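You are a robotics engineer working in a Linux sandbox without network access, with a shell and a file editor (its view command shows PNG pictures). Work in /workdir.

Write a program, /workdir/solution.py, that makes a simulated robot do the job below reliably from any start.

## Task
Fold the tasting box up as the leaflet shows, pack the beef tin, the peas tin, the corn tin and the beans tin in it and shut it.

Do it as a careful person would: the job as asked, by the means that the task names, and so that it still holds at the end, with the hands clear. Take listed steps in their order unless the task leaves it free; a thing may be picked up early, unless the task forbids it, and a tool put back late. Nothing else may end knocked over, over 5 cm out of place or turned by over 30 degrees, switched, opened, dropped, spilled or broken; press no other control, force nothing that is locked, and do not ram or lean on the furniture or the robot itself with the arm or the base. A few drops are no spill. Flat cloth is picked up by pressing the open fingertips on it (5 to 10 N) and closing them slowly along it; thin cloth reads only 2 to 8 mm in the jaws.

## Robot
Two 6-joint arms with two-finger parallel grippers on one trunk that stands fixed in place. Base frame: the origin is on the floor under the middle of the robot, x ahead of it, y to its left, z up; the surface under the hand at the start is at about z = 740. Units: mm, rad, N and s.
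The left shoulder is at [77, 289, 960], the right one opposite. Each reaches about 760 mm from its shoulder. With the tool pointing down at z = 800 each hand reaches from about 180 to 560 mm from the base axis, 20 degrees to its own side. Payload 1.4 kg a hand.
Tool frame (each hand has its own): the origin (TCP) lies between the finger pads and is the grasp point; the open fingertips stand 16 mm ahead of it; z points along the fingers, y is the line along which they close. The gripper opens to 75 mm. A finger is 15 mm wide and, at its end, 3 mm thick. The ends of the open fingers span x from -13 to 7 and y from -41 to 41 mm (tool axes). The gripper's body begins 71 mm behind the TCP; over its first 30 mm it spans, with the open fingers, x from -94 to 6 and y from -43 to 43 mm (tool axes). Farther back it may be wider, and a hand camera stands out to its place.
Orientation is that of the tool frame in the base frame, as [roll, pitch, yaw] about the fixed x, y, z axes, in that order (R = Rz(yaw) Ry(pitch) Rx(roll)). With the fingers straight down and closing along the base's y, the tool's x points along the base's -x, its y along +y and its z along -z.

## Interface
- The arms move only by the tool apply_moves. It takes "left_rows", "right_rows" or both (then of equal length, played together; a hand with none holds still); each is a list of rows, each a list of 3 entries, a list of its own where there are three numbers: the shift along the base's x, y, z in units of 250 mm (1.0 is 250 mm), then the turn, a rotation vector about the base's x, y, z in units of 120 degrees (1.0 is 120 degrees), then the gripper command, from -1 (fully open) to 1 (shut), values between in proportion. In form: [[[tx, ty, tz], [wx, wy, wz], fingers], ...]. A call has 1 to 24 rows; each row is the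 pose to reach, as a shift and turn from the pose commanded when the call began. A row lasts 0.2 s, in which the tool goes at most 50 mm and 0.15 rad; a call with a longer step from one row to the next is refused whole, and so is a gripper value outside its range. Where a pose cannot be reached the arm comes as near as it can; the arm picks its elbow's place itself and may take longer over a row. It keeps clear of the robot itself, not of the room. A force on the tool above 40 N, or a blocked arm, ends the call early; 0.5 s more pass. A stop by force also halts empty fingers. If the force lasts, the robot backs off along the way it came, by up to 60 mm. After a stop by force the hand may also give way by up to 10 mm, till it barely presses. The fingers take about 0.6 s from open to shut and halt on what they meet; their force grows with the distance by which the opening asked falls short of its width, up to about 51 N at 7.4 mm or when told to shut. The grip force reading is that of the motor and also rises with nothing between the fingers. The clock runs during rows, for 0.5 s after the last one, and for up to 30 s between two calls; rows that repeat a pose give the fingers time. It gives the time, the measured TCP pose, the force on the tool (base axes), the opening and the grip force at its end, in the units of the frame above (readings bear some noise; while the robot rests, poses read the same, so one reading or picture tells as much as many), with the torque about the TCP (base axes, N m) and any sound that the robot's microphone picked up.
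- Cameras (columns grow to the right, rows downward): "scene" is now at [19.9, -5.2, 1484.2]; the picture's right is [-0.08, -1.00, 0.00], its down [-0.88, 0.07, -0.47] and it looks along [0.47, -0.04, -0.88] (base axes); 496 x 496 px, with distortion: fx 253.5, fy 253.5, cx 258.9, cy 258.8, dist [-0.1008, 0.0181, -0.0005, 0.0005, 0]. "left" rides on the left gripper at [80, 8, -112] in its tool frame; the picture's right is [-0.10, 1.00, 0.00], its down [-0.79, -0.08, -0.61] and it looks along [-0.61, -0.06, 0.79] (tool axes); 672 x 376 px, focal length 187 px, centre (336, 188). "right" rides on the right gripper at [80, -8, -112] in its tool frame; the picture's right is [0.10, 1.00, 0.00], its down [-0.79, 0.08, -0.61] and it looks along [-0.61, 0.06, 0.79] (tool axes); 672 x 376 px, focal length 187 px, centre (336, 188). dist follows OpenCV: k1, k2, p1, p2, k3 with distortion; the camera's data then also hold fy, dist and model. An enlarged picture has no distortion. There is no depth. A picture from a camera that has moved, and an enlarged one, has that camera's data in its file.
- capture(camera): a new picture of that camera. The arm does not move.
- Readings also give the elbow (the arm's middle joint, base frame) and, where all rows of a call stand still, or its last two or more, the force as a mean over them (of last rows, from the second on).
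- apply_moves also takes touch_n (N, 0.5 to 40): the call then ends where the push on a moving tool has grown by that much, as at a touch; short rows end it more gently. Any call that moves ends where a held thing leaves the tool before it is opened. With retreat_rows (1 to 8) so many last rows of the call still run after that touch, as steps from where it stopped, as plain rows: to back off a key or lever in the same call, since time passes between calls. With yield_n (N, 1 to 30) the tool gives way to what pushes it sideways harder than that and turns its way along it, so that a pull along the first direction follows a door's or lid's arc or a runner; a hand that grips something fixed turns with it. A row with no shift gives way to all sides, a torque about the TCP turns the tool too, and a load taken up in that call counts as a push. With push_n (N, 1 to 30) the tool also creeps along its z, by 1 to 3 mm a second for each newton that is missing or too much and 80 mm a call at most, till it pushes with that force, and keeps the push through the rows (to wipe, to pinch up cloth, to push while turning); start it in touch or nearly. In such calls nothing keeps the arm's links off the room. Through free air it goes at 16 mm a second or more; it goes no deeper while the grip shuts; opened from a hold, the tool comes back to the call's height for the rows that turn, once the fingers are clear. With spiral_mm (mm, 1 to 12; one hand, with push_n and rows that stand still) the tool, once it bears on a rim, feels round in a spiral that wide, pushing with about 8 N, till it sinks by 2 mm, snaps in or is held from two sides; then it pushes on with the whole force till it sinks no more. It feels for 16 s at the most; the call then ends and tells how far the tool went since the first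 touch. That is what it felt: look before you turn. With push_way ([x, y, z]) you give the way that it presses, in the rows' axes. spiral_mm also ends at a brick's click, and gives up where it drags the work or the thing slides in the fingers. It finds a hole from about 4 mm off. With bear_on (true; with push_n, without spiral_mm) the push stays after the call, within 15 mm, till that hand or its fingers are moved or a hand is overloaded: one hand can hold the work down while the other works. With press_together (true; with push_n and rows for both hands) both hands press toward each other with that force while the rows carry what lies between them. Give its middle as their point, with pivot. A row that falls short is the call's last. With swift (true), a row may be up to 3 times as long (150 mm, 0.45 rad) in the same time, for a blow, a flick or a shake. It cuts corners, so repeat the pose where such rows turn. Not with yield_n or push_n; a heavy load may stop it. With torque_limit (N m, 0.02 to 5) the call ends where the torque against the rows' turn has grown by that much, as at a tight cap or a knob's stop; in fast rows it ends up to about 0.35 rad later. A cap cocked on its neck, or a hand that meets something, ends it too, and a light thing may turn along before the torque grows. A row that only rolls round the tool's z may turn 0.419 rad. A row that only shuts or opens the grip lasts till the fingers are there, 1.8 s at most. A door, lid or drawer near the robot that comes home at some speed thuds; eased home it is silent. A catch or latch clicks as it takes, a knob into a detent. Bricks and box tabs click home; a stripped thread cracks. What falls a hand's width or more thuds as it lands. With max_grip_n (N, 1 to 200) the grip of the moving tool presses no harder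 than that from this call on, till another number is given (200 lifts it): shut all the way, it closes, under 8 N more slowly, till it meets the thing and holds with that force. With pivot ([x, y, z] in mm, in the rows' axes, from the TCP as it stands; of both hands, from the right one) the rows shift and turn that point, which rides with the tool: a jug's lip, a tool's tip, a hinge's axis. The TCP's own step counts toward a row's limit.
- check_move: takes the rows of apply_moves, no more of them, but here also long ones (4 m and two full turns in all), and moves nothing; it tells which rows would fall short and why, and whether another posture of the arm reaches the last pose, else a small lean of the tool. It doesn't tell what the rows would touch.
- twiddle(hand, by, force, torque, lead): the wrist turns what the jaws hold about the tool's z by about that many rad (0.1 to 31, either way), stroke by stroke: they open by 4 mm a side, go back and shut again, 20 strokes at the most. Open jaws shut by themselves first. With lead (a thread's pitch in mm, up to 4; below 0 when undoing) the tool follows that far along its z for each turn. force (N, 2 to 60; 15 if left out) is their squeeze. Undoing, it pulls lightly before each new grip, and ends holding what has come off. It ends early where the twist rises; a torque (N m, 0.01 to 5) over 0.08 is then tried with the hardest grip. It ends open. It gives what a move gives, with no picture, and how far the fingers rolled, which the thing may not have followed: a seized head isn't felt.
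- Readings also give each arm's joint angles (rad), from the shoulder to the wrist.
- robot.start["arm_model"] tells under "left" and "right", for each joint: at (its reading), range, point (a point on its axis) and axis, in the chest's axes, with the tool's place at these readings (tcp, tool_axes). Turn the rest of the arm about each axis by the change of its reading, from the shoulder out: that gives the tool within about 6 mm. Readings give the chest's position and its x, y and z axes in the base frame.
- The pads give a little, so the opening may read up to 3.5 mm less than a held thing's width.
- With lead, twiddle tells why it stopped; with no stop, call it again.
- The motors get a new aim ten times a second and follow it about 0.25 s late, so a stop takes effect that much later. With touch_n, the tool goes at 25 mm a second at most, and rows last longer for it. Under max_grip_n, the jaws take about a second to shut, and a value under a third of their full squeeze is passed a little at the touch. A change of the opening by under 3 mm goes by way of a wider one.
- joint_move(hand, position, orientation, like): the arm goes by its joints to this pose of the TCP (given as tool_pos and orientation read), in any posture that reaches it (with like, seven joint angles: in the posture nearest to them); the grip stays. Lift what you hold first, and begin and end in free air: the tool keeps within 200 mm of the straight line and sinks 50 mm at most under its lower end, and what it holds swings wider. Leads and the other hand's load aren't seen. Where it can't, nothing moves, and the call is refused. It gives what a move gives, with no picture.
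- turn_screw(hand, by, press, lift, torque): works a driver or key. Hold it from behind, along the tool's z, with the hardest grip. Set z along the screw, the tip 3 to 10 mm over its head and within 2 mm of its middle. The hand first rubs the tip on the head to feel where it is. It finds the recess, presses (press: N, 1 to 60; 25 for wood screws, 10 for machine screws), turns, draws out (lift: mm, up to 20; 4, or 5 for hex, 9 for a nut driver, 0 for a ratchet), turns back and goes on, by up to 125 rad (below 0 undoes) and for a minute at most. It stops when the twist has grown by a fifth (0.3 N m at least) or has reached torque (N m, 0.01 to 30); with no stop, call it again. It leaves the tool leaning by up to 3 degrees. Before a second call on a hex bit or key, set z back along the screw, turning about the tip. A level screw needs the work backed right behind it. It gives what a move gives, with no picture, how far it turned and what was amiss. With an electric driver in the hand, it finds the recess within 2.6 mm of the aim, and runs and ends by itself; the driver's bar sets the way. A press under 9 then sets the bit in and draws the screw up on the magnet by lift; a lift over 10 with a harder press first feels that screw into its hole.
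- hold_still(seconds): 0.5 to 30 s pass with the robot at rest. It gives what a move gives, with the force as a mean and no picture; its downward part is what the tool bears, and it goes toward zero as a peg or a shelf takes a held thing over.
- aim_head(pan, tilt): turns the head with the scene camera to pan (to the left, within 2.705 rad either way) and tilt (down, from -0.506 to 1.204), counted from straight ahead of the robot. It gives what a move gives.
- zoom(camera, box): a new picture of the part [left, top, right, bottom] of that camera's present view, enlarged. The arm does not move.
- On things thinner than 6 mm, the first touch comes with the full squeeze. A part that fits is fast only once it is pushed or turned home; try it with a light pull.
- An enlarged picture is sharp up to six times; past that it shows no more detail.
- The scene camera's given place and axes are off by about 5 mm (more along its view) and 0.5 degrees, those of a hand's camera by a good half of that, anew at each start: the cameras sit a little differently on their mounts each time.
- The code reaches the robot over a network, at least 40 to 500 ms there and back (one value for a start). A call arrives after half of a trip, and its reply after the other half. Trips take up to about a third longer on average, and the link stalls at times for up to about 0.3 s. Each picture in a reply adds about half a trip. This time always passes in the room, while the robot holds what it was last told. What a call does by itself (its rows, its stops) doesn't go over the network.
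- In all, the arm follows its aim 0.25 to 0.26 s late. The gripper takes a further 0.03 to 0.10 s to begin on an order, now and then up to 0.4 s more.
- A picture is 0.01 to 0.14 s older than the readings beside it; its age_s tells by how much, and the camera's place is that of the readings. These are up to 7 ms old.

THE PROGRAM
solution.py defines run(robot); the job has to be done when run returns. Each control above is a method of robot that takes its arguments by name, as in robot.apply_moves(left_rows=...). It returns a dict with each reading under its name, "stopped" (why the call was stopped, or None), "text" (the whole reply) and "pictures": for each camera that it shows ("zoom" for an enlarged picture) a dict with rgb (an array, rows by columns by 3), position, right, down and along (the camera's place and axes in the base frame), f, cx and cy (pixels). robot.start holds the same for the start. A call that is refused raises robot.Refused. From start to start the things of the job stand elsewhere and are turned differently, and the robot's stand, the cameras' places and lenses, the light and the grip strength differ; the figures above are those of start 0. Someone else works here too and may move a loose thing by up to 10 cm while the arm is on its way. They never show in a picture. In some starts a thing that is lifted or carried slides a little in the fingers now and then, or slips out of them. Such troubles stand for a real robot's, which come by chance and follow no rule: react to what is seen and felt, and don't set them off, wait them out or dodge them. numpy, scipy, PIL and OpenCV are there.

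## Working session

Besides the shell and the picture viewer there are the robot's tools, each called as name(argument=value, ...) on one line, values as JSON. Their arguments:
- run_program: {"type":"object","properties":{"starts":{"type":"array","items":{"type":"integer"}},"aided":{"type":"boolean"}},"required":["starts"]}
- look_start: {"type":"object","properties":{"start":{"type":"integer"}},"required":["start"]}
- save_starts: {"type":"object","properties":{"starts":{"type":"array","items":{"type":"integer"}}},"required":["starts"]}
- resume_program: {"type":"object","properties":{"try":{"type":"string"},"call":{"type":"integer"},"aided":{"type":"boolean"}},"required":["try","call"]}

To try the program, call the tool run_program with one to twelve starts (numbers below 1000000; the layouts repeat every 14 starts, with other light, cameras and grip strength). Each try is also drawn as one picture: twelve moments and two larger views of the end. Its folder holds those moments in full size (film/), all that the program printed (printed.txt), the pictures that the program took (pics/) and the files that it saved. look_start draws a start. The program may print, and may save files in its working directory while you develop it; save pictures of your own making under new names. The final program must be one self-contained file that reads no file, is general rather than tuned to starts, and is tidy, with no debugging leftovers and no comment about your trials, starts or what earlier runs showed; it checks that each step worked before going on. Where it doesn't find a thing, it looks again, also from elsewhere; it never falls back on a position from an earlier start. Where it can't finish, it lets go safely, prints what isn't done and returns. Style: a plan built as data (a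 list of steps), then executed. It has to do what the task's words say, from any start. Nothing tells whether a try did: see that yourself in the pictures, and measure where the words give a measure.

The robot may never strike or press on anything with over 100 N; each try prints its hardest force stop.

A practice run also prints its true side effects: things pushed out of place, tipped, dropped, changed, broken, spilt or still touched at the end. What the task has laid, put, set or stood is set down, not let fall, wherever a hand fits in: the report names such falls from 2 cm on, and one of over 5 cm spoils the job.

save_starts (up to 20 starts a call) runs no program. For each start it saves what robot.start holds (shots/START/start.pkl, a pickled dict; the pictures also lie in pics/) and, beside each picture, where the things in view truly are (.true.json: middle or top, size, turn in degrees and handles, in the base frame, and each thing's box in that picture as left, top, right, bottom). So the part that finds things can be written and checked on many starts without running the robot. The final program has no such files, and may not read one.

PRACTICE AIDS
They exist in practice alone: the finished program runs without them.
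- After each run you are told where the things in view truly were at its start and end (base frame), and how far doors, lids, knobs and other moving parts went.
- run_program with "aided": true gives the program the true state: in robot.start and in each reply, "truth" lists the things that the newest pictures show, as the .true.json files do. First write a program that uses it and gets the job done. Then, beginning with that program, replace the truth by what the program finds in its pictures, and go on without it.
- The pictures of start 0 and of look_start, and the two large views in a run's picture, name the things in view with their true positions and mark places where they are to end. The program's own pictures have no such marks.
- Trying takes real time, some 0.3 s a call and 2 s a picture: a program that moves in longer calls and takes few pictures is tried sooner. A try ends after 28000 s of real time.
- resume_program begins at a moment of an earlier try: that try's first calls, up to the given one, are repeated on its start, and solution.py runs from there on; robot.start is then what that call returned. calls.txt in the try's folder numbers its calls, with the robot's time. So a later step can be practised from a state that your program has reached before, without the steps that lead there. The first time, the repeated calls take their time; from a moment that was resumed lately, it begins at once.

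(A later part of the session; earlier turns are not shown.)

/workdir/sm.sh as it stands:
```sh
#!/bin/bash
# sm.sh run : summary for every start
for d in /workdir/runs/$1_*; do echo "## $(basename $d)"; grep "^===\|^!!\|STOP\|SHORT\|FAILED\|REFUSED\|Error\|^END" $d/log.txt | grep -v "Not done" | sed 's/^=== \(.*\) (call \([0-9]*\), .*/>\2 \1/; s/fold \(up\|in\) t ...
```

run_program(starts=[0,1,3,5,8,9,10,4], aided=true)

```text
start 0: the program ran to its end; ended at 1382 s after 1170 calls; force stops 0; side effects: none; picture: runs/069_start0/film.png
truly, at the start (base frame, mm): tasting box middle [467.0, -88.0, 741.0], turned -124.0 degrees; beef tin middle [390.0, 220.0, 750.0], turned 71.0 degrees; tasting box inside top [469.0, -89.0, 743.0], turned -124.0 degrees; peas tin middle [533.0, 219.0, 750.0], turned 160.0 degrees; corn tin middle [274.0, -228.0, 750.0], turned -139.0 degrees; beans tin middle [407.0, -279.0, 750.0], turned -158.0 degrees; tasting box right front ear middle [323.0, -124.0, 741.0], turned to -0.0 degrees (shut 90.0, open 0.0); tasting box right side middle [406.0, -180.0, 741.0], turned to 0.0 degrees (shut 90.0, open 0.0); tasting box inner wall middle [342.0, -4.0, 741.0], turned to 0.0 degrees (shut 90.0, open 0.0); tasting box front wall middle [386.0, -34.0, 741.0], turned to -0.0 degrees (shut 90.0, open 0.0); tasting box wall top middle [364.0, -19.0, 741.0], turned to -0.0 degrees (shut 90.0, open 0.0); tasting box left front ear middle [445.0, 59.0, 741.0], turned to -0.0 degrees (shut 90.0, open 0.0); tasting box right back ear middle [487.0, -234.0, 741.0], turned to 0.0 degrees (shut 90.0, open 0.0); tasting box back wall middle [549.0, -143.0, 741.0], turned to -0.0 degrees (shut 90.0, open 0.0); tasting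 box left side middle [529.0, 3.0, 741.0], turned to 0.0 degrees (shut 90.0, open 0.0); tasting box right lid wing middle [573.0, -279.0, 741.0], turned to 0.0 degrees (shut 90.0, open 0.0)
truly, at the end (base frame, mm): tasting box middle [309.0, -11.0, 741.0], turned -91.0 degrees; beef tin middle [349.0, 24.0, 753.0], turned -91.0 degrees; peas tin middle [285.0, 28.0, 753.0], turned 89.0 degrees; corn tin middle [350.0, -48.0, 753.0], turned -92.0 degrees; beans tin middle [285.0, -49.0, 753.0], turned -91.0 degrees; tasting box wall top middle [238.0, -10.0, 789.0], turned to 89.9 degrees (shut 90.0, open 0.0); tasting box front wall middle [235.0, -10.0, 765.0], turned to 89.4 degrees (shut 90.0, open 0.0); tasting box inner wall middle [242.0, -10.0, 765.0], turned to 89.2 degrees (shut 90.0, open 0.0); tasting box left back ear middle [383.0, 49.0, 765.0], turned to 84.3 degrees (shut 90.0, open 0.0); tasting box left lid wing middle [471.0, 67.0, 825.0], turned to 95.4 degrees (shut 90.0, open 0.0); tasting box back wall middle [403.0, -12.0, 755.0], turned to 35.3 degrees (shut 90.0, open 0.0); tasting box lid middle [478.0, -13.0, 809.0], turned to 0.4 degrees (shut 90.0, open 0.0); tasting box left side middle [310.0, 76.0, 765.0], turned to 89.2 degrees (shut 90.0, open 0.0); tasting box right back ear middle [381.0, -72.0, 765.0], turned to 85.0 degrees (shut 90.0, open 0.0); tasting box right lid wing middle [469.0, -95.0, 825.0], turned to 91.4 degrees (shut 90.0, open 0.0); tasting box right side middle [308.0, -98.0, 765.0], turned to 89.6 degrees (shut 90.0, open 0.0)
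truly, parts that move: tasting box right front ear turns from 90 (shut) to 0 (open) degrees: -0 at the start, -30.2 to 133.2 on the way, 89.6 at the end; tasting box right side turns from 90 (shut) to 0 (open) degrees: 0 at the start, 0 to 147.6 on the way, 89.6 at the end; tasting box inner wall turns from 90 (shut) to 0 (open) degrees: 0 at the start, 0 to 100.7 on the way, 89.2 at the end; tasting box front wall turns from 90 (shut) to 0 (open) degrees: -0 at the start, -0 to 90.7 on the way, 89.4 at the end; tasting box wall top turns from 90 (shut) to 0 (open) degrees: -0 at the start, -0 to 98.5 on the way, 89.9 at the end; tasting box left front ear turns from 90 (shut) to 0 (open) degrees: -0 at the start, -27.8 to 133.4 on the way, 89.6 at the end; tasting box right back ear turns from 90 (shut) to 0 (open) degrees: 0 at the start, -30.2 to 172 on the way, 85 at the end; tasting box back wall turns from 90 (shut) to 0 (open) degrees: -0 at the start, -1.4 to 86.1 on the way, 35.3 at the end
fold the lid's left wing: the box has been moved
fold the lid's left wing: the card keeps slipping off the finger
shut the lid: a hand did not get where it was sent
while withdrawing: stopped in row 4 (left hand): the arm was blocked (arm near the other arm); the commanded pose is now the measured one
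while withdrawing: a hand did not get where it was sent
while withdrawing: stopped in row 2 (left hand): the arm was blocked (arm near the other arm); the commanded pose is now the measured one
shut the lid: a hand did not get where it was sent
shut the lid: a hand did not get where it was sent
while withdrawing: stopped in row 2 (left hand): the arm was blocked (forearm on the other arm); the commanded pose is now the measured one
while withdrawing: stopped in row 3 (left hand): the arm was blocked (forearm on the other arm); the commanded pose is now the measured one
while withdrawing: stopped in row 2 (left hand): the arm was blocked (arm near the other arm); the commanded pose is now the measured one
shut the lid: a hand did not get where it was sent
shut the lid: a hand did not get where it was sent
while withdrawing: stopped in row 2 (left hand): the arm was blocked (forearm on the other arm); the commanded pose is now the measured one
while withdrawing: stopped in row 2 (left hand): the arm was blocked (forearm on the other arm); the commanded pose is now the measured one
while withdrawing: stopped in row 2 (left hand): the arm was blocked (arm near the other arm); the commanded pose is now the measured one
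shut the lid: a hand did not get where it was sent
Not done: shut the lid

start 1: the program ran to its end; ended at 973 s after 927 calls; force stops 0; side effects: none; picture: runs/069_start1/film.png
truly, at the start (base frame, mm): tasting box middle [331.0, -46.0, 741.0], turned -88.0 degrees; beef tin middle [201.0, 180.0, 750.0], turned -178.0 degrees; tasting box inside top [333.0, -46.0, 743.0], turned -88.0 degrees; peas tin middle [455.0, 154.0, 750.0], turned 141.0 degrees; corn tin middle [505.0, -322.0, 750.0], turned -162.0 degrees; beans tin middle [352.0, -255.0, 750.0], turned 107.0 degrees; tasting box left front ear middle [227.0, 60.0, 741.0], turned to -0.0 degrees (shut 90.0, open 0.0); tasting box left side middle [327.0, 64.0, 741.0], turned to 0.0 degrees (shut 90.0, open 0.0); tasting box front wall middle [233.0, -50.0, 741.0], turned to -0.0 degrees (shut 90.0, open 0.0); tasting box wall top middle [207.0, -51.0, 741.0], turned to -0.0 degrees (shut 90.0, open 0.0); tasting box inner wall middle [180.0, -52.0, 741.0], turned to 0.0 degrees (shut 90.0, open 0.0); tasting box right side middle [335.0, -156.0, 741.0], turned to 0.0 degrees (shut 90.0, open 0.0); tasting box left back ear middle [424.0, 68.0, 741.0], turned to 0.0 degrees (shut 90.0, open 0.0); tasting box right front ear middle [235.0, -160.0, 741.0], turned to -0.0 degrees (shut 90.0, open 0.0); tasting box back wall middle [429.0, -42.0, 741.0], turned to -0.0 degrees (shut 90.0, open 0.0); tasting box right back ear middle [432.0, -152.0, 741.0], turned to 0.0 degrees (shut 90.0, open 0.0)
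truly, at the end (base frame, mm): tasting box middle [365.0, -3.0, 741.0], turned -90.0 degrees; beef tin middle [344.0, 239.0, 750.0], turned -149.0 degrees; tasting box inside top [366.0, -3.0, 743.0], turned -90.0 degrees; peas tin middle [452.0, 239.0, 750.0], turned 154.0 degrees; corn tin middle [505.0, -322.0, 750.0], turned -162.0 degrees; beans tin middle [352.0, -255.0, 750.0], turned 107.0 degrees; catch beaker middle [566.0, -540.0, 779.0], turned -90.0 degrees; cup bracket middle [509.0, -655.0, 744.0], turned -90.0 degrees; tasting box right side middle [364.0, -89.0, 765.0], turned to 89.6 degrees (shut 90.0, open 0.0); tasting box left side middle [365.0, 84.0, 765.0], turned to 89.2 degrees (shut 90.0, open 0.0); tasting box right front ear middle [293.0, -60.0, 765.0], turned to 89.6 degrees (shut 90.0, open 0.0); tasting box left front ear middle [294.0, 55.0, 765.0], turned to 89.6 degrees (shut 90.0, open 0.0); tasting box right back ear middle [435.0, -63.0, 765.0], turned to 89.9 degrees (shut 90.0, open 0.0); tasting box left back ear middle [434.0, 57.0, 765.0], turned to 93.1 degrees (shut 90.0, open 0.0)
truly, parts that move: tasting box left front ear turns from 90 (shut) to 0 (open) degrees: -0 at the start, -25.6 to 133.3 on the way, 89.6 at the end; tasting box left side turns from 90 (shut) to 0 (open) degrees: 0 at the start, 0 to 145.8 on the way, 89.2 at the end; tasting box front wall turns from 90 (shut) to 0 (open) degrees: -0 at the start, -0 to 90.7 on the way, 89.4 at the end; tasting box wall top turns from 90 (shut) to 0 (open) degrees: -0 at the start, -0.5 to 98.4 on the way, 90.1 at the end; tasting box inner wall turns from 90 (shut) to 0 (open) degrees: 0 at the start, -0.4 to 108 on the way, 89 at the end; tasting box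 right side turns from 90 (shut) to 0 (open) degrees: 0 at the start, 0 to 147.4 on the way, 89.6 at the end; tasting box left back ear turns from 90 (shut) to 0 (open) degrees: 0 at the start, -25.6 to 172.1 on the way, 93.1 at the end; tasting box right front ear turns from 90 (shut) to 0 (open) degrees: -0 at the start, -29 to 134.3 on the way, 89.6 at the end
fold the lid's left wing: the box has been moved
Not done: fold the tuck flap; pack the beef tin; pack the peas tin; pack the corn tin; pack the beans tin; shut the lid

start 3: the program ran to its end; ended at 1093 s after 792 calls; force stops 0; side effects: none; picture: runs/069_start3/film.png
truly, at the start (base frame, mm): tasting box middle [362.0, 69.0, 741.0], turned -96.0 degrees; beef tin middle [397.0, 423.0, 750.0], turned -14.0 degrees; tasting box inside top [364.0, 69.0, 743.0], turned -96.0 degrees; peas tin middle [481.0, 334.0, 750.0], turned -24.0 degrees; corn tin middle [393.0, -199.0, 750.0], turned 69.0 degrees; beans tin middle [522.0, -176.0, 750.0], turned -7.0 degrees; tasting box right front ear middle [252.0, -30.0, 741.0], turned to -0.0 degrees (shut 90.0, open 0.0); tasting box right side middle [351.0, -41.0, 741.0], turned to 0.0 degrees (shut 90.0, open 0.0); tasting box front wall middle [265.0, 79.0, 741.0], turned to -0.0 degrees (shut 90.0, open 0.0); tasting box wall top middle [238.0, 81.0, 741.0], turned to -0.0 degrees (shut 90.0, open 0.0); tasting box inner wall middle [212.0, 84.0, 741.0], turned to -0.0 degrees (shut 90.0, open 0.0); tasting box left front ear middle [274.0, 188.0, 741.0], turned to -0.0 degrees (shut 90.0, open 0.0); tasting box left side middle [374.0, 178.0, 741.0], turned to 0.0 degrees (shut 90.0, open 0.0); tasting box right back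 ear middle [448.0, -50.0, 741.0], turned to 0.0 degrees (shut 90.0, open 0.0); tasting box left back ear middle [470.0, 168.0, 741.0], turned to 0.0 degrees (shut 90.0, open 0.0); tasting box back wall middle [460.0, 59.0, 741.0], turned to -0.0 degrees (shut 90.0, open 0.0)
truly, at the end (base frame, mm): tasting box middle [358.0, 4.0, 742.0], turned -92.0 degrees; beef tin middle [397.0, 423.0, 750.0], turned -14.0 degrees; tasting box inside top [360.0, 4.0, 743.0], turned -92.0 degrees; peas tin middle [481.0, 334.0, 750.0], turned -24.0 degrees; corn tin middle [393.0, -240.0, 750.0], turned 62.0 degrees; beans tin middle [508.0, -260.0, 750.0], turned -17.0 degrees; cup bracket middle [559.0, -555.0, 744.0], turned -90.0 degrees; tasting box left side middle [361.0, 91.0, 765.0], turned to 89.1 degrees (shut 90.0, open 0.0); catch beaker middle [616.0, -440.0, 779.0], turned -90.0 degrees; tasting box left front ear middle [289.0, 64.0, 765.0], turned to 89.6 degrees (shut 90.0, open 0.0); tasting box right side middle [355.0, -83.0, 765.0], turned to 89.2 degrees (shut 90.0, open 0.0); tasting box right front ear middle [285.0, -51.0, 765.0], turned to 89.6 degrees (shut 90.0, open 0.0); tasting box left back ear middle [429.0, 62.0, 765.0], turned to 92.7 degrees (shut 90.0, open 0.0); tasting box right back ear middle [425.0, -59.0, 765.0], turned to 93.1 degrees (shut 90.0, open 0.0); tasting box wall top middle [287.0, 7.0, 789.0], turned to 88.7 degrees (shut 90.0, open 0.0)
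truly, parts that move: tasting box right front ear turns from 90 (shut) to 0 (open) degrees: -0 at the start, -16.9 to 135.2 on the way, 89.6 at the end; tasting box right side turns from 90 (shut) to 0 (open) degrees: 0 at the start, 0 to 142.4 on the way, 89.2 at the end; tasting box front wall turns from 90 (shut) to 0 (open) degrees: -0 at the start, -0 to 90.7 on the way, 89.4 at the end; tasting box wall top turns from 90 (shut) to 0 (open) degrees: -0 at the start, -0 to 98.6 on the way, 88.7 at the end; tasting box inner wall turns from 90 (shut) to 0 (open) degrees: -0 at the start, -0 to 110.3 on the way, 90.4 at the end; tasting box left front ear turns from 90 (shut) to 0 (open) degrees: -0 at the start, -27.9 to 133.7 on the way, 89.6 at the end; tasting box left side turns from 90 (shut) to 0 (open) degrees: 0 at the start, 0 to 146.8 on the way, 89.1 at the end; tasting box right back ear turns from 90 (shut) to 0 (open) degrees: 0 at the start, -16.8 to 172 on the way, 93.1 at the end
Not done: fold the lid's right wing; fold the lid's left wing; raise the back wall; fold the tuck flap; pack the beef tin; pack the peas tin; pack the corn tin; pack the beans tin; shut the lid

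start 5: the program ran to its end; ended at 1163 s after 1097 calls; force stops 0; side effects: none; picture: runs/069_start5/film.png
truly, at the start (base frame, mm): tasting box middle [408.0, -23.0, 741.0], turned -102.0 degrees; beef tin middle [224.0, 186.0, 750.0], turned -104.0 degrees; tasting box inside top [410.0, -23.0, 743.0], turned -102.0 degrees; peas tin middle [476.0, 233.0, 750.0], turned 138.0 degrees; corn tin middle [229.0, -258.0, 750.0], turned -36.0 degrees; beans tin middle [447.0, -228.0, 750.0], turned 74.0 degrees; tasting box right front ear middle [287.0, -110.0, 741.0], turned to -0.0 degrees (shut 90.0, open 0.0); tasting box right side middle [385.0, -131.0, 741.0], turned to 0.0 degrees (shut 90.0, open 0.0); tasting box front wall middle [312.0, -2.0, 741.0], turned to -0.0 degrees (shut 90.0, open 0.0); tasting box wall top middle [286.0, 3.0, 741.0], turned to -0.0 degrees (shut 90.0, open 0.0); tasting box inner wall middle [260.0, 9.0, 741.0], turned to 0.0 degrees (shut 90.0, open 0.0); tasting box left front ear middle [333.0, 106.0, 741.0], turned to -0.0 degrees (shut 90.0, open 0.0); tasting box right back ear middle [480.0, -151.0, 741.0], turned to 0.0 degrees (shut 90.0, open 0.0); tasting box back wall middle [504.0, -43.0, 741.0], turned to -0.0 degrees (shut 90.0, open 0.0); tasting box left side middle [431.0, 85.0, 741.0], turned to 0.0 degrees (shut 90.0, open 0.0); tasting box right lid wing middle [576.0, -161.0, 741.0], turned to 0.0 degrees (shut 90.0, open 0.0)
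truly, at the end (base frame, mm): tasting box middle [365.0, -14.0, 741.0], turned -90.0 degrees; beef tin middle [404.0, 23.0, 753.0], turned -91.0 degrees; peas tin middle [341.0, 24.0, 753.0], turned 89.0 degrees; corn tin middle [404.0, -52.0, 753.0], turned 89.0 degrees; catch beaker middle [566.0, -540.0, 779.0], turned -90.0 degrees; cup bracket middle [509.0, -655.0, 744.0], turned -90.0 degrees; tasting box right side middle [364.0, -100.0, 765.0], turned to 89.6 degrees (shut 90.0, open 0.0); tasting box right lid wing middle [369.0, -95.0, 770.0], turned to 91.2 degrees (shut 90.0, open 0.0); tasting box right front ear middle [294.0, -71.0, 765.0], turned to 89.6 degrees (shut 90.0, open 0.0); tasting box left side middle [365.0, 73.0, 765.0], turned to 89.3 degrees (shut 90.0, open 0.0); tasting box left lid wing middle [369.0, 66.0, 770.0], turned to 96.5 degrees (shut 90.0, open 0.0); tasting box left front ear middle [294.0, 44.0, 765.0], turned to 89.6 degrees (shut 90.0, open 0.0); tasting box right back ear middle [435.0, -74.0, 765.0], turned to 89.4 degrees (shut 90.0, open 0.0); tasting box wall top middle [294.0, -13.0, 789.0], turned to 88.1 degrees (shut 90.0, open 0.0); stand leg middle [681.0, -520.0, 813.0], turned 90.0 degrees
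truly, parts that move: tasting box right front ear turns from 90 (shut) to 0 (open) degrees: -0 at the start, -25.1 to 134.7 on the way, 89.6 at the end; tasting box right side turns from 90 (shut) to 0 (open) degrees: 0 at the start, 0 to 145.6 on the way, 89.6 at the end; tasting box front wall turns from 90 (shut) to 0 (open) degrees: -0 at the start, -0 to 90.7 on the way, 89.4 at the end; tasting box wall top turns from 90 (shut) to 0 (open) degrees: -0 at the start, -0 to 98.3 on the way, 88.1 at the end; tasting box inner wall turns from 90 (shut) to 0 (open) degrees: 0 at the start, 0 to 106.7 on the way, 91 at the end; tasting box left front ear turns from 90 (shut) to 0 (open) degrees: -0 at the start, -25.7 to 132.1 on the way, 89.6 at the end; tasting box right back ear turns from 90 (shut) to 0 (open) degrees: 0 at the start, -25.1 to 172 on the way, 89.4 at the end; tasting box back wall turns from 90 (shut) to 0 (open) degrees: -0 at the start, -1.4 to 90.5 on the way, 87.4 at the end
fold up the right side: the finger has found nothing to press on
The box is folded, packed and shut.

start 8: the program ran to its end; ended at 1089 s after 898 calls; force stops 0; side effects: none; picture: runs/069_start8/film.png
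truly, at the start (base frame, mm): tasting box middle [424.0, 60.0, 741.0], turned -120.0 degrees; beef tin middle [556.0, 295.0, 750.0], turned -176.0 degrees; tasting box inside top [425.0, 59.0, 743.0], turned -120.0 degrees; peas tin middle [413.0, 386.0, 750.0], turned -164.0 degrees; corn tin middle [317.0, -182.0, 750.0], turned 77.0 degrees; beans tin middle [485.0, -217.0, 750.0], turned 159.0 degrees; tasting box right side middle [369.0, -36.0, 741.0], turned to 0.0 degrees (shut 90.0, open 0.0); tasting box right front ear middle [283.0, 14.0, 741.0], turned to -0.0 degrees (shut 90.0, open 0.0); tasting box right back ear middle [454.0, -84.0, 741.0], turned to 0.0 degrees (shut 90.0, open 0.0); tasting box front wall middle [339.0, 108.0, 741.0], turned to -0.0 degrees (shut 90.0, open 0.0); tasting box back wall middle [509.0, 11.0, 741.0], turned to -0.0 degrees (shut 90.0, open 0.0); tasting box wall top middle [316.0, 121.0, 741.0], turned to -0.0 degrees (shut 90.0, open 0.0); tasting box right lid wing middle [542.0, -123.0, 741.0], turned to 0.0 degrees (shut 90.0, open 0.0); tasting box inner wall middle [293.0, 135.0, 741.0], turned to 0.0 degrees (shut 90.0, open 0.0); tasting box lid middle [589.0, -35.0, 741.0], turned to 0.0 degrees (shut 90.0, open 0.0); tasting box left side middle [479.0, 155.0, 741.0], turned to 0.0 degrees (shut 90.0, open 0.0)
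truly, at the end (base frame, mm): tasting box middle [357.0, -21.0, 741.0], turned -88.0 degrees; beef tin middle [489.0, 297.0, 750.0], turned -175.0 degrees; tasting box inside top [359.0, -21.0, 743.0], turned -88.0 degrees; peas tin middle [413.0, 386.0, 750.0], turned -164.0 degrees; corn tin middle [335.0, -242.0, 750.0], turned 62.0 degrees; beans tin middle [487.0, -239.0, 750.0], turned 155.0 degrees; tasting box right side middle [360.0, -108.0, 765.0], turned to 89.4 degrees (shut 90.0, open 0.0); tasting box left side middle [354.0, 66.0, 765.0], turned to 89.2 degrees (shut 90.0, open 0.0); cup bracket middle [609.0, -605.0, 744.0], turned -90.0 degrees; tasting box right back ear middle [429.0, -79.0, 765.0], turned to 92.6 degrees (shut 90.0, open 0.0); tasting box wall top middle [286.0, -24.0, 789.0], turned to 89.3 degrees (shut 90.0, open 0.0); catch beaker middle [666.0, -490.0, 779.0], turned -90.0 degrees
truly, parts that move: tasting box right side turns from 90 (shut) to 0 (open) degrees: 0 at the start, -0.1 to 145.5 on the way, 89.4 at the end; tasting box right front ear turns from 90 (shut) to 0 (open) degrees: -0 at the start, -24.9 to 133.2 on the way, 89.6 at the end; tasting box right back ear turns from 90 (shut) to 0 (open) degrees: 0 at the start, -24.9 to 172 on the way, 92.6 at the end; tasting box front wall turns from 90 (shut) to 0 (open) degrees: -0 at the start, -0 to 90.7 on the way, 89.4 at the end; tasting box back wall turns from 90 (shut) to 0 (open) degrees: -0 at the start, -1.4 to 85.6 on the way, 22.3 at the end; tasting box wall top turns from 90 (shut) to 0 (open) degrees: -0 at the start, -0 to 98.5 on the way, 89.3 at the end; tasting box right lid wing turns from 90 (shut) to 0 (open) degrees: 0 at the start, 0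 to 172 on the way, 91.2 at the end; tasting box inner wall turns from 90 (shut) to 0 (open) degrees: 0 at the start, 0 to 100.4 on the way, 89.8 at the end
Not done: fold the tuck flap; pack the beef tin; pack the peas tin; pack the corn tin; pack the beans tin; shut the lid

start 9: the program ran to its end; ended at 890 s after 765 calls; force stops 0; side effects: none; picture: runs/069_start9/film.png
truly, at the start (base frame, mm): tasting box middle [453.0, 103.0, 741.0], turned -79.0 degrees; beef tin middle [384.0, 313.0, 750.0], turned 84.0 degrees; tasting box inside top [455.0, 103.0, 743.0], turned -79.0 degrees; peas tin middle [579.0, 364.0, 750.0], turned 95.0 degrees; corn tin middle [381.0, -211.0, 750.0], turned 140.0 degrees; beans tin middle [677.0, -217.0, 750.0], turned -61.0 degrees; tasting box right front ear middle [375.0, -23.0, 741.0], turned to -0.0 degrees (shut 90.0, open 0.0); tasting box inner wall middle [305.0, 75.0, 741.0], turned to -0.0 degrees (shut 90.0, open 0.0); tasting box wall top middle [331.0, 80.0, 741.0], turned to -0.0 degrees (shut 90.0, open 0.0); tasting box left front ear middle [335.0, 193.0, 741.0], turned to -0.0 degrees (shut 90.0, open 0.0); tasting box front wall middle [357.0, 85.0, 741.0], turned to -0.0 degrees (shut 90.0, open 0.0); tasting box left side middle [433.0, 211.0, 741.0], turned to 0.0 degrees (shut 90.0, open 0.0); tasting box right side middle [473.0, -5.0, 741.0], turned to 0.0 degrees (shut 90.0, open 0.0); tasting box left back ear middle [529.0, 229.0, 741.0], turned to 0.0 degrees (shut 90.0, open 0.0); tasting box back wall middle [549.0, 121.0, 741.0], turned to -0.0 degrees (shut 90.0, open 0.0); tasting box right back ear middle [569.0, 13.0, 741.0], turned to 0.0 degrees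 (shut 90.0, open 0.0)
truly, at the end (base frame, mm): tasting box middle [498.0, 3.0, 742.0], turned -91.0 degrees; beef tin middle [384.0, 313.0, 750.0], turned 84.0 degrees; tasting box inside top [499.0, 3.0, 743.0], turned -91.0 degrees; peas tin middle [486.0, 351.0, 750.0], turned 96.0 degrees; corn tin middle [380.0, -234.0, 750.0], turned 136.0 degrees; beans tin middle [503.0, -249.0, 750.0], turned -63.0 degrees; tasting box left front ear middle [413.0, 69.0, 768.0], turned to 57.6 degrees (shut 90.0, open 0.0); tasting box right front ear middle [408.0, -64.0, 769.0], turned to 53.4 degrees (shut 90.0, open 0.0)
truly, parts that move: tasting box right front ear turns from 90 (shut) to 0 (open) degrees: -0 at the start, -21.8 to 134.8 on the way, 53.4 at the end; tasting box inner wall turns from 90 (shut) to 0 (open) degrees: -0 at the start, -0 to 7.3 on the way, 0.8 at the end; tasting box wall top turns from 90 (shut) to 0 (open) degrees: -0 at the start, -0 to 8.3 on the way, 0.7 at the end; tasting box left front ear turns from 90 (shut) to 0 (open) degrees: -0 at the start, -25.6 to 131.5 on the way, 57.6 at the end; tasting box front wall turns from 90 (shut) to 0 (open) degrees: -0 at the start, -0 to 84.3 on the way, 14.3 at the end; tasting box left side turns from 90 (shut) to 0 (open) degrees: 0 at the start, 0 to 146 on the way, 83.5 at the end; tasting box right side turns from 90 (shut) to 0 (open) degrees: 0 at the start, -0.1 to 144.4 on the way, 78.4 at the end; tasting box left back ear turns from 90 (shut) to 0 (open) degrees: 0 at the start, -25.6 to 172.1 on the way, 92.2 at the end
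roll the inner wall down into its slots: stopped in row 4 (left hand): the arm was blocked; the commanded pose is now the measured one
Not done: roll the inner wall down into its slots; fold the lid's right wing; fold the lid's left wing; raise the back wall; fold the tuck flap; pack the beef tin; pack the peas tin; pack the corn tin; pack the beans tin; shut the lid

start 10: the program ran to its end; ended at 830 s after 795 calls; force stops 0; side effects: none; picture: runs/069_start10/film.png
truly, at the start (base frame, mm): tasting box middle [403.0, 40.0, 741.0], turned -86.0 degrees; beef tin middle [214.0, 257.0, 750.0], turned 88.0 degrees; tasting box inside top [405.0, 40.0, 743.0], turned -86.0 degrees; peas tin middle [488.0, 292.0, 750.0], turned 14.0 degrees; corn tin middle [229.0, -272.0, 750.0], turned -59.0 degrees; beans tin middle [345.0, -193.0, 750.0], turned -159.0 degrees; tasting box right front ear middle [311.0, -77.0, 741.0], turned to -0.0 degrees (shut 90.0, open 0.0); tasting box right side middle [410.0, -70.0, 741.0], turned to 0.0 degrees (shut 90.0, open 0.0); tasting box left front ear middle [296.0, 143.0, 741.0], turned to -0.0 degrees (shut 90.0, open 0.0); tasting box right back ear middle [507.0, -63.0, 741.0], turned to 0.0 degrees (shut 90.0, open 0.0); tasting box left side middle [396.0, 150.0, 741.0], turned to 0.0 degrees (shut 90.0, open 0.0); tasting box front wall middle [306.0, 33.0, 741.0], turned to -0.0 degrees (shut 90.0, open 0.0); tasting box wall top middle [279.0, 31.0, 741.0], turned to -0.0 degrees (shut 90.0, open 0.0); tasting box inner wall middle [252.0, 30.0, 741.0], turned to 0.0 degrees (shut 90.0, open 0.0); tasting box back wall middle [501.0, 46.0, 741.0], turned to -0.0 degrees (shut 90.0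, open 0.0); tasting box left back ear middle [493.0, 156.0, 741.0], turned to 0.0 degrees (shut 90.0, open 0.0)
truly, at the end (base frame, mm): tasting box middle [395.0, -8.0, 741.0], turned -91.0 degrees; beef tin middle [338.0, 239.0, 750.0], turned 92.0 degrees; tasting box inside top [397.0, -8.0, 743.0], turned -91.0 degrees; peas tin middle [488.0, 292.0, 750.0], turned 14.0 degrees; corn tin middle [338.0, -348.0, 750.0], turned -79.0 degrees; beans tin middle [342.0, -235.0, 750.0], turned -168.0 degrees; cup bracket middle [509.0, -605.0, 744.0], turned -90.0 degrees; catch beaker middle [566.0, -490.0, 779.0], turned -90.0 degrees; tasting box right front ear middle [305.0, -74.0, 769.0], turned to 52.1 degrees (shut 90.0, open 0.0); tasting box right side middle [393.0, -99.0, 765.0], turned to 79.1 degrees (shut 90.0, open 0.0); tasting box left front ear middle [314.0, 64.0, 773.0], turned to 66.3 degrees (shut 90.0, open 0.0); tasting box left side middle [397.0, 87.0, 764.0], turned to 69.7 degrees (shut 90.0, open 0.0); tasting box right back ear middle [463.0, -75.0, 770.0], turned to 91.9 degrees (shut 90.0, open 0.0)
truly, parts that move: tasting box right front ear turns from 90 (shut) to 0 (open) degrees: -0 at the start, -27.3 to 131.9 on the way, 52.1 at the end; tasting box right side turns from 90 (shut) to 0 (open) degrees: 0 at the start, 0 to 146.5 on the way, 79.1 at the end; tasting box left front ear turns from 90 (shut) to 0 (open) degrees: -0 at the start, -23.6 to 132.9 on the way, 66.3 at the end; tasting box right back ear turns from 90 (shut) to 0 (open) degrees: 0 at the start, -27.3 to 168 on the way, 91.9 at the end; tasting box left side turns from 90 (shut) to 0 (open) degrees: 0 at the start, 0 to 145.1 on the way, 69.7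 at the end; tasting box front wall turns from 90 (shut) to 0 (open) degrees: -0 at the start, -0 to 88 on the way, 16 at the end; tasting box wall top turns from 90 (shut) to 0 (open) degrees: -0 at the start, -0 to 9.7 on the way, 0.8 at the end; tasting box inner wall turns from 90 (shut) to 0 (open) degrees: 0 at the start, 0 to 8.6 on the way, 0.9 at the end
Not done: roll the inner wall down into its slots; fold the lid's right wing; fold the lid's left wing; raise the back wall; fold the tuck flap; pack the beef tin; pack the peas tin; pack the corn tin; pack the beans tin; shut the lid

start 4: the program ran to its end; ended at 46 s after 42 calls; force stops 0; side effects: none; picture: runs/069_start4/film.png
truly, at the start (base frame, mm): tasting box middle [457.0, -46.0, 741.0], turned -125.0 degrees; beef tin middle [292.0, 147.0, 750.0], turned -72.0 degrees; tasting box inside top [459.0, -47.0, 743.0], turned -125.0 degrees; peas tin middle [520.0, 190.0, 750.0], turned 34.0 degrees; corn tin middle [252.0, -255.0, 750.0], turned 31.0 degrees; beans tin middle [458.0, -276.0, 750.0], turned -97.0 degrees; tasting box inner wall middle [333.0, 40.0, 741.0], turned to 0.0 degrees (shut 90.0, open 0.0); tasting box wall top middle [355.0, 25.0, 741.0], turned to -0.0 degrees (shut 90.0, open 0.0); tasting box front wall middle [377.0, 10.0, 741.0], turned to -0.0 degrees (shut 90.0, open 0.0); tasting box left front ear middle [438.0, 101.0, 741.0], turned to -0.0 degrees (shut 90.0, open 0.0); tasting box right front ear middle [312.0, -80.0, 741.0], turned to -0.0 degrees (shut 90.0, open 0.0); tasting box left side middle [520.0, 44.0, 741.0], turned to 0.0 degrees (shut 90.0, open 0.0); tasting box right side middle [394.0, -137.0, 741.0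], turned to 0.0 degrees (shut 90.0, open 0.0); tasting box right back ear middle [475.0, -192.0, 741.0], turned to 0.0 degrees (shut 90.0, open 0.0); tasting box back wall middle [538.0, -102.0, 741.0], turned to -0.0 degrees (shut 90.0, open 0.0); tasting box left back ear middle [600.0, -11.0, 741.0], turned to 0.0 degrees (shut 90.0, open 0.0)
truly, at the end (base frame, mm): tasting box middle [457.0, -46.0, 741.0], turned -125.0 degrees; beef tin middle [292.0, 147.0, 750.0], turned -72.0 degrees; tasting box inside top [459.0, -47.0, 743.0], turned -125.0 degrees; peas tin middle [520.0, 190.0, 750.0], turned 34.0 degrees; corn tin middle [252.0, -255.0, 750.0], turned 31.0 degrees; beans tin middle [458.0, -276.0, 750.0], turned -97.0 degrees; tasting box right side middle [394.0, -137.0, 741.0], turned to 0.0 degrees (shut 90.0, open 0.0); tasting box right back ear middle [475.0, -192.0, 741.0], turned to 0.0 degrees (shut 90.0, open 0.0); tasting box right front ear middle [312.0, -80.0, 741.0], turned to -0.0 degrees (shut 90.0, open 0.0); tasting box right lid wing middle [559.0, -238.0, 741.0], turned to 0.0 degrees (shut 90.0, open 0.0); catch beaker middle [616.0, -540.0, 779.0], turned -90.0 degrees; cup bracket middle [559.0, -655.0, 744.0], turned -90.0 degrees; tasting box left front ear middle [438.0, 101.0, 741.0], turned to -0.0 degrees (shut 90.0, open 0.0); tasting box inner wall middle [333.0, 40.0, 741.0], turned to 0.0 degrees (shut 90.0, open 0.0)
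truly, parts that move: tasting box inner wall turns from 90 (shut) to 0 (open) degrees: 0 at the start, 0 to 0 on the way, 0 at the end; tasting box wall top turns from 90 (shut) to 0 (open) degrees: -0 at the start, -0 to -0 on the way, -0 at the end; tasting box front wall turns from 90 (shut) to 0 (open) degrees: -0 at the start, -0 to -0 on the way, -0 at the end; tasting box left front ear turns from 90 (shut) to 0 (open) degrees: -0 at the start, -0 to -0 on the way, -0 at the end; tasting box right front ear turns from 90 (shut) to 0 (open) degrees: -0 at the start, -0 to -0 on the way, -0 at the end; tasting box left side turns from 90 (shut) to 0 (open) degrees: 0 at the start, 0 to 0 on the way, 0 at the end; tasting box right side turns from 90 (shut) to 0 (open) degrees: 0 at the start, 0 to 0 on the way, 0 at the end; tasting box right back ear turns from 90 (shut) to 0 (open) degrees: 0 at the start, 0 to 0 on the way, 0 at the end
take the bearings of the hands: the box is not seen in the shape it should have
take the bearings of the hands: the box is not seen in the shape it should have
take the bearings of the hands: the box is not seen in the shape it should have
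take the bearings of the hands: the box is not seen in the shape it should have
take the bearings of the hands: the box is not seen in the shape it should have
take the bearings of the hands: the box is not seen in the shape it should have
Not done: take the bearings of the hands; fold up the right side; fold up the left side; fold in the right front ear; fold in the right back ear; fold in the left front ear; fold in the left back ear; raise the front wall; roll the inner wall down into its slots; fold the lid's right wing; fold the lid's left wing; raise the back wall; fold the tuck flap; pack the beef tin; pack the peas tin; pack the corn tin; pack the beans tin; shut the lid
```

```bash
cd /workdir; ./sm.sh 069 70 1100; head -12 runs/069_start4/log.txt | cut -c1-200
```

```text
## 069_start0
>6 take the bearings of the hands;>15 right side;>214 left side;>282 right front ear;>304 right back ear;>332 left front ear;>354 left back ear;>382 raise the front wall;>450 roll the inner wall down into its slots;[489] roll_front:1272 r IW=31 STOP stopped in row 3 (right hand): the ;>542 fold the lid's right wing;>638 fold the lid's left wing;!! fold the lid's left wing: the box has been moved;!! fold the lid's left wing: the card keeps slipping off the finger;>850 raise the back wall;>890 fold the tuck flap;>934 pack the beef tin;>975 pack the peas tin;>1018 pack the corn tin;>1058 pack the beans tin;>1100 shut the lid;[1137] shut_lid:1490 l SHORT left hand would fall short: row 14, 15, 1;!! shut the lid: a hand did not get where it was sent;[1143] park:435 l STOP stopped in row 4 (left hand): the arm was block;!! while withdrawing: stopped in row 4 (left hand): the arm was blocke;[1145] park:435 l SHORT left hand would fall short: row 3, 4 (row 3: t;!! while withdrawing: a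 hand did not get where it was sent;[1147] park:435 l STOP stopped in row 2 (left hand): the arm was block;!!

## 069_start1
>6 take the bearings of the hands;>15 right side;>216 left side;>284 right front ear;>306 right back ear;>334 left front ear;>356 left back ear;>384 raise the front wall;>452 roll the inner wall down into its slots;[491] roll_front:1272 r IW=28 STOP stopped in row 3 (right hand): the ;[515] roll_front:1287 r RS=88 WT=70 IW=108 STOP stopped in row 2 (righ;>544 fold the lid's right wing;>640 fold the lid's left wing;!! fold the lid's left wing: the box has been moved;>757 raise the back wall;>795 fold the tuck flap;END call 927, 1498 s real {'RFE': 90, 'RS': 90, 'RBE': 90, 'LFE': 90, ;

## 069_start10
>6 take the bearings of the hands;>15 right side;>196 left side;>264 right front ear;>286 right back ear;>314 left front ear;>336 left back ear;>364 raise the front wall;>432 roll the inner wall down into its slots;END call 795, 1260 s real {'LFE': 66, 'LS': 70, 'RFE': 52, 'LBE': 90, ;

## 069_start3
>6 take the bearings of the hands;>15 right side;>218 left side;>286 right front ear;>308 right back ear;>336 left front ear;>358 left back ear;>386 raise the front wall;>454 roll the inner wall down into its slots;>558 fold the lid's right wing;END call 792, 1418 s real {'LFE': 90, 'LS': 89, 'LBE': 93, 'IW': 90, ';

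## 069_start4
>6 take the bearings of the hands;[12] SEE FAILED [436.0,-40.0,-36.0] d[-21.0,6.0,-1.0] mis2.8  21s;!! take the bearings of the hands: the box is not seen in the shape it;[18] SEE FAILED [436.0,-40.0,-36.0] d[-21.0,6.0,-1.0] mis2.8  18s;!! take the bearings of the hands: the box is not seen in the shape it;[24] SEE FAILED [436.0,-40.0,-36.0] d[-21.0,6.0,-1.0] mis2.8  20s;!! take the bearings of the hands: the box is not seen in the shape it;[30] SEE FAILED [436.0,-40.0,-36.0] d[-21.0,6.0,-1.0] mis2.8  20s;!! take the bearings of the hands: the box is not seen in the shape it;[36] SEE FAILED [436.0,-40.0,-36.0] d[-21.0,6.0,-1.0] mis2.8  20s;!! take the bearings of the hands: the box is not seen in the shape it;[42] SEE FAILED [436.0,-40.0,-36.0] d[-21.0,6.0,-1.0] mis2.8  18s;!! take the bearings of the hands: the box is not seen in the shape it;END call 42, 131 s real {'RS': 0, 'RBE': 0, 'RFE': 0, 'RW': 0, 'LFE': ;

## 069_start5
>6 take the bearings of the hands;>15 right side;!! right side: the finger has found nothing to press on;>205 left side;>273 right front ear;>295 right back ear;>323 left front ear;>345 left back ear;>401 raise the front wall;>469 roll the inner wall down into its slots;[508] roll_front:1272 r WT=96 IW=33 STOP stopped in row 3 (right hand);[510] roll_front:1272 r STOP stopped in row 1 (right hand): the held t;>575 fold the lid's right wing;>682 fold the lid's left wing;>756 raise the back wall;>794 fold the tuck flap;>838 pack the beef tin;>881 pack the peas tin;>922 pack the corn tin;>964 pack the beans tin;>1004 shut the lid;!! The box is folded, packed and shut.;END call 1097, 1712 s real {'RFE': 90, 'RS': 90, 'LFE': 90, 'RBE': 89,;

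## 069_start8
>6 take the bearings of the hands;>15 right side;>238 left side;>306 right front ear;>328 right back ear;>356 left front ear;>378 left back ear;[393] fold_back_:1183 l LBE=172 box[445,4,-6] STOP stopped in row 5 (l;>408 raise the front wall;>476 roll the inner wall down into its slots;>564 fold the lid's right wing;>656 fold the lid's left wing;>730 raise the back wall;>768 fold the tuck flap;END call 898, 1483 s real {'LFE': 90, 'IW': 90, 'WT': 89, 'FW': 89, 'L;

## 069_start9
>6 take the bearings of the hands;>15 right side;>209 left side;>279 right front ear;>301 right back ear;>329 left front ear;>351 left back ear;>379 raise the front wall;>447 roll the inner wall down into its slots;[750] roll_front:1280 l STOP stopped in row 4 (left hand): the arm was;!! roll the inner wall down into its slots: stopped in row 4 (left han;END call 765, 1257 s real {'LFE': 58, 'LS': 84, 'LBE': 92, 'IW': 1, 'W;

[2] park:435 l p[-428,-154,180] e[2,-4,0] F[1,-3,-1] o75 r p[429,-152,180] e[-1,-2,0] F[0,0,2] o75 | box[457,-46,-35]
=== take the bearings of the hands (call 6, 12 s real, 6 s robot)
[12] SEE FAILED [436.0,-40.0,-36.0] d[-21.0,6.0,-1.0] mis2.8  21s
!! take the bearings of the hands: the box is not seen in the shape it should have
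[18] SEE FAILED [436.0,-40.0,-36.0] d[-21.0,6.0,-1.0] mis2.8  18s
!! take the bearings of the hands: the box is not seen in the shape it should have
[24] SEE FAILED [436.0,-40.0,-36.0] d[-21.0,6.0,-1.0] mis2.8  20s
!! take the bearings of the hands: the box is not seen in the shape it should have
[30] SEE FAILED [436.0,-40.0,-36.0] d[-21.0,6.0,-1.0] mis2.8  20s
!! take the bearings of the hands: the box is not seen in the shape it should have
[36] SEE FAILED [436.0,-40.0,-36.0] d[-21.0,6.0,-1.0] mis2.8  20s
!! take the bearings of the hands: the box is not seen in the shape it should have
```

```bash
cd /workdir; for s in 1 3 8 9 10; do echo "## $s"; grep "SEE\|^===" runs/069_start$s/log.txt | grep -v "mis[0-9.]*  [0-9]*s" | tail -8 | cut -c1-170; done
```

```text
## 1
[795] SEE [352.5,1.5,0.7] d[-7.5,-1.5,-0.3] mis0.6 BW=30/31 RW=100/92 2s
=== fold the tuck flap (call 795, 1294 s real, 832 s robot)
[802] SEE [352.8,2.2,0.6] d[-7.2,-0.8,-0.4] mis0.6 RW=100/92 2s
[839] SEE [354.2,-0.5,0.3] d[-7.8,-1.5,-0.7] mis0.3 BW=23/25 TK=-9/0 RW=100/92 3s
[846] SEE [354.5,0.2,0.2] d[-7.5,-0.8,-0.8] mis0.2 TK=-9/0 RW=100/92 2s
[883] SEE [355.8,-2.5,-0.0] d[-7.2,-1.5,-0.0] mis0.3 BW=21/23 TK=-9/0 RW=100/92 4s
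[890] SEE [356.0,-1.8,-0.2] d[-7.0,-0.8,-0.2] mis0.2 TK=-9/0 RW=100/92 1s
[927] SEE [357.2,-4.5,-0.4] d[-7.8,-1.5,-0.4] mis0.3 BW=21/23 TK=-8/0 RW=100/92 4s
## 3
[613] SEE [343.8,3.5,-1.3] d[-10.2,3.5,0.7] mis0.6 RW=0/9 2s
[648] SEE [343.2,2.5,-1.7] d[-10.8,3.5,0.3] mis0.8 RW=20/14 3s
[655] SEE [346.0,0.2,-1.7] d[-8.0,1.2,0.3] mis0.9 RW=20/3 2s
[685] SEE [348.0,10.5,-3.3] d[-10.0,3.5,-0.3] mis0.7 RW=20/9 2s
[720] SEE [347.8,9.8,-3.4] d[-11.2,2.8,-0.4] mis0.7 RW=20/13 3s
[727] SEE [350.2,7.8,-3.4] d[-8.8,1.8,-0.4] mis0.8 RW=20/3 2s
[757] SEE [347.0,8.2,-2.0] d[-11.0,3.2,-0.0] mis0.7 RW=20/8 2s
[792] SEE [347.2,7.2,-2.0] d[-10.8,3.2,-0.0] mis0.7 RW=17/13 3s
## 8
[768] SEE [351.5,-8.5,2.6] d[-0.5,5.5,-0.4] mis0.5 BW=30/32 RW=98/91 2s
=== fold the tuck flap (call 768, 1240 s real, 930 s robot)
[775] SEE [351.2,-8.0,2.5] d[-0.8,6.0,-0.5] mis0.5 RW=98/91 2s
[812] SEE [353.2,-11.2,2.3] d[-0.8,4.8,-0.7] mis0.4 BW=27/29 TK=-4/0 RW=98/91 3s
[819] SEE [353.0,-10.2,2.0] d[-1.0,5.8,-1.0] mis0.4 TK=-4/0 RW=98/91 2s
[854] SEE [354.8,-13.5,1.8] d[-0.2,4.5,-0.2] mis0.5 BW=22/24 TK=-9/0 RW=98/91 3s
[861] SEE [354.8,-13.0,1.6] d[-0.2,6.0,-0.4] mis0.5 TK=-9/0 RW=98/91 2s
[898] SEE [356.8,-16.0,1.3] d[-0.2,5.0,-0.7] mis0.5 BW=21/22 TK=-10/0 RW=98/91 3s
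## 9
[597] SEE [494.2,6.8,-0.6] d[-0.8,-0.2,0.4] mis0.6 FW=10/16 WT=-10/1 IW=22/1 LFE=125/54 RBE=88/93 1s
[608] SEE [498.5,8.2,-0.4] d[-3.5,-0.8,0.6] mis1.9 FW=10/3 WT=-10/1 IW=22/1 LS=93/90 LFE=125/53 RBE=88/93 2s
[633] SEE [499.0,9.2,-1.0] d[-3.0,0.2,0.0] mis0.3 FW=1/14 WT=90/1 IW=90/1 RS=93/78 RFE=0/48 RBE=88/93 8s
[709] SEE [487.0,4.0,-2.0] d[-3.0,-1.0,0.0] mis0.6 FW=10/15 WT=-10/1 IW=20/1 LFE=128/55 36s
[712] SEE [489.2,4.5,-1.6] d[-0.8,-0.5,0.4] mis0.7 FW=10/15 WT=-10/1 IW=20/1 LFE=128/55 2s
[723] SEE [494.5,2.2,-1.0] d[-3.5,-0.8,0.0] mis1.6 FW=10/4 WT=-10/1 IW=20/1 LS=92/90 LFE=128/57 3s
[748] SEE [494.5,2.2,-1.2] d[-3.5,-0.8,-0.2] mis0.2 FW=19/14 WT=90/1 IW=90/1 LFE=96/58 RS=90/78 RFE=90/49 9s
[765] SEE [495.0,1.2,-1.7] d[-3.0,-1.8,-0.7] mis1.5 FW=7/14 WT=-10/1 IW=27/1 LFE=96/58 RS=90/78 RFE=90/53 8s
## 10
[567] SEE [391.8,1.5,-0.9] d[-1.2,-0.5,0.1] mis0.4 WT=5/1 IW=5/1 LS=101/90 14s
[592] SEE [392.0,1.2,-1.1] d[-1.0,-0.8,-0.1] mis0.2 WT=90/1 IW=90/1 RS=80/71 RFE=90/52 8s
[664] SEE [384.0,-1.2,-1.7] d[-2.0,-0.2,0.3] mis0.5 FW=13/19 WT=14/1 IW=2/1 LFE=104/67 35s
[682] SEE [400.0,-4.0,-0.5] d[-2.0,-1.0,0.5] mis0.5 FW=13/17 WT=14/1 LFE=104/67 RS=81/80 2s
[685] SEE [399.8,-3.8,-0.3] d[-2.2,-0.8,0.7] mis0.5 FW=13/17 WT=14/1 LFE=104/67 1s
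[697] SEE [400.0,-5.0,-0.7] d[-2.0,0.0,0.3] mis0.5 WT=11/1 LS=99/91 13s
[722] SEE [400.0,-5.2,-0.9] d[-2.0,-0.2,0.1] mis0.2 WT=90/1 IW=90/1 RFE=90/51 8s
[795] SEE [392.5,-6.0,-1.6] d[-2.5,2.0,-0.6] mis1.8 FW=9/16 WT=-8/1 IW=26/1 LS=83/70 RFE=90/52 9s
```

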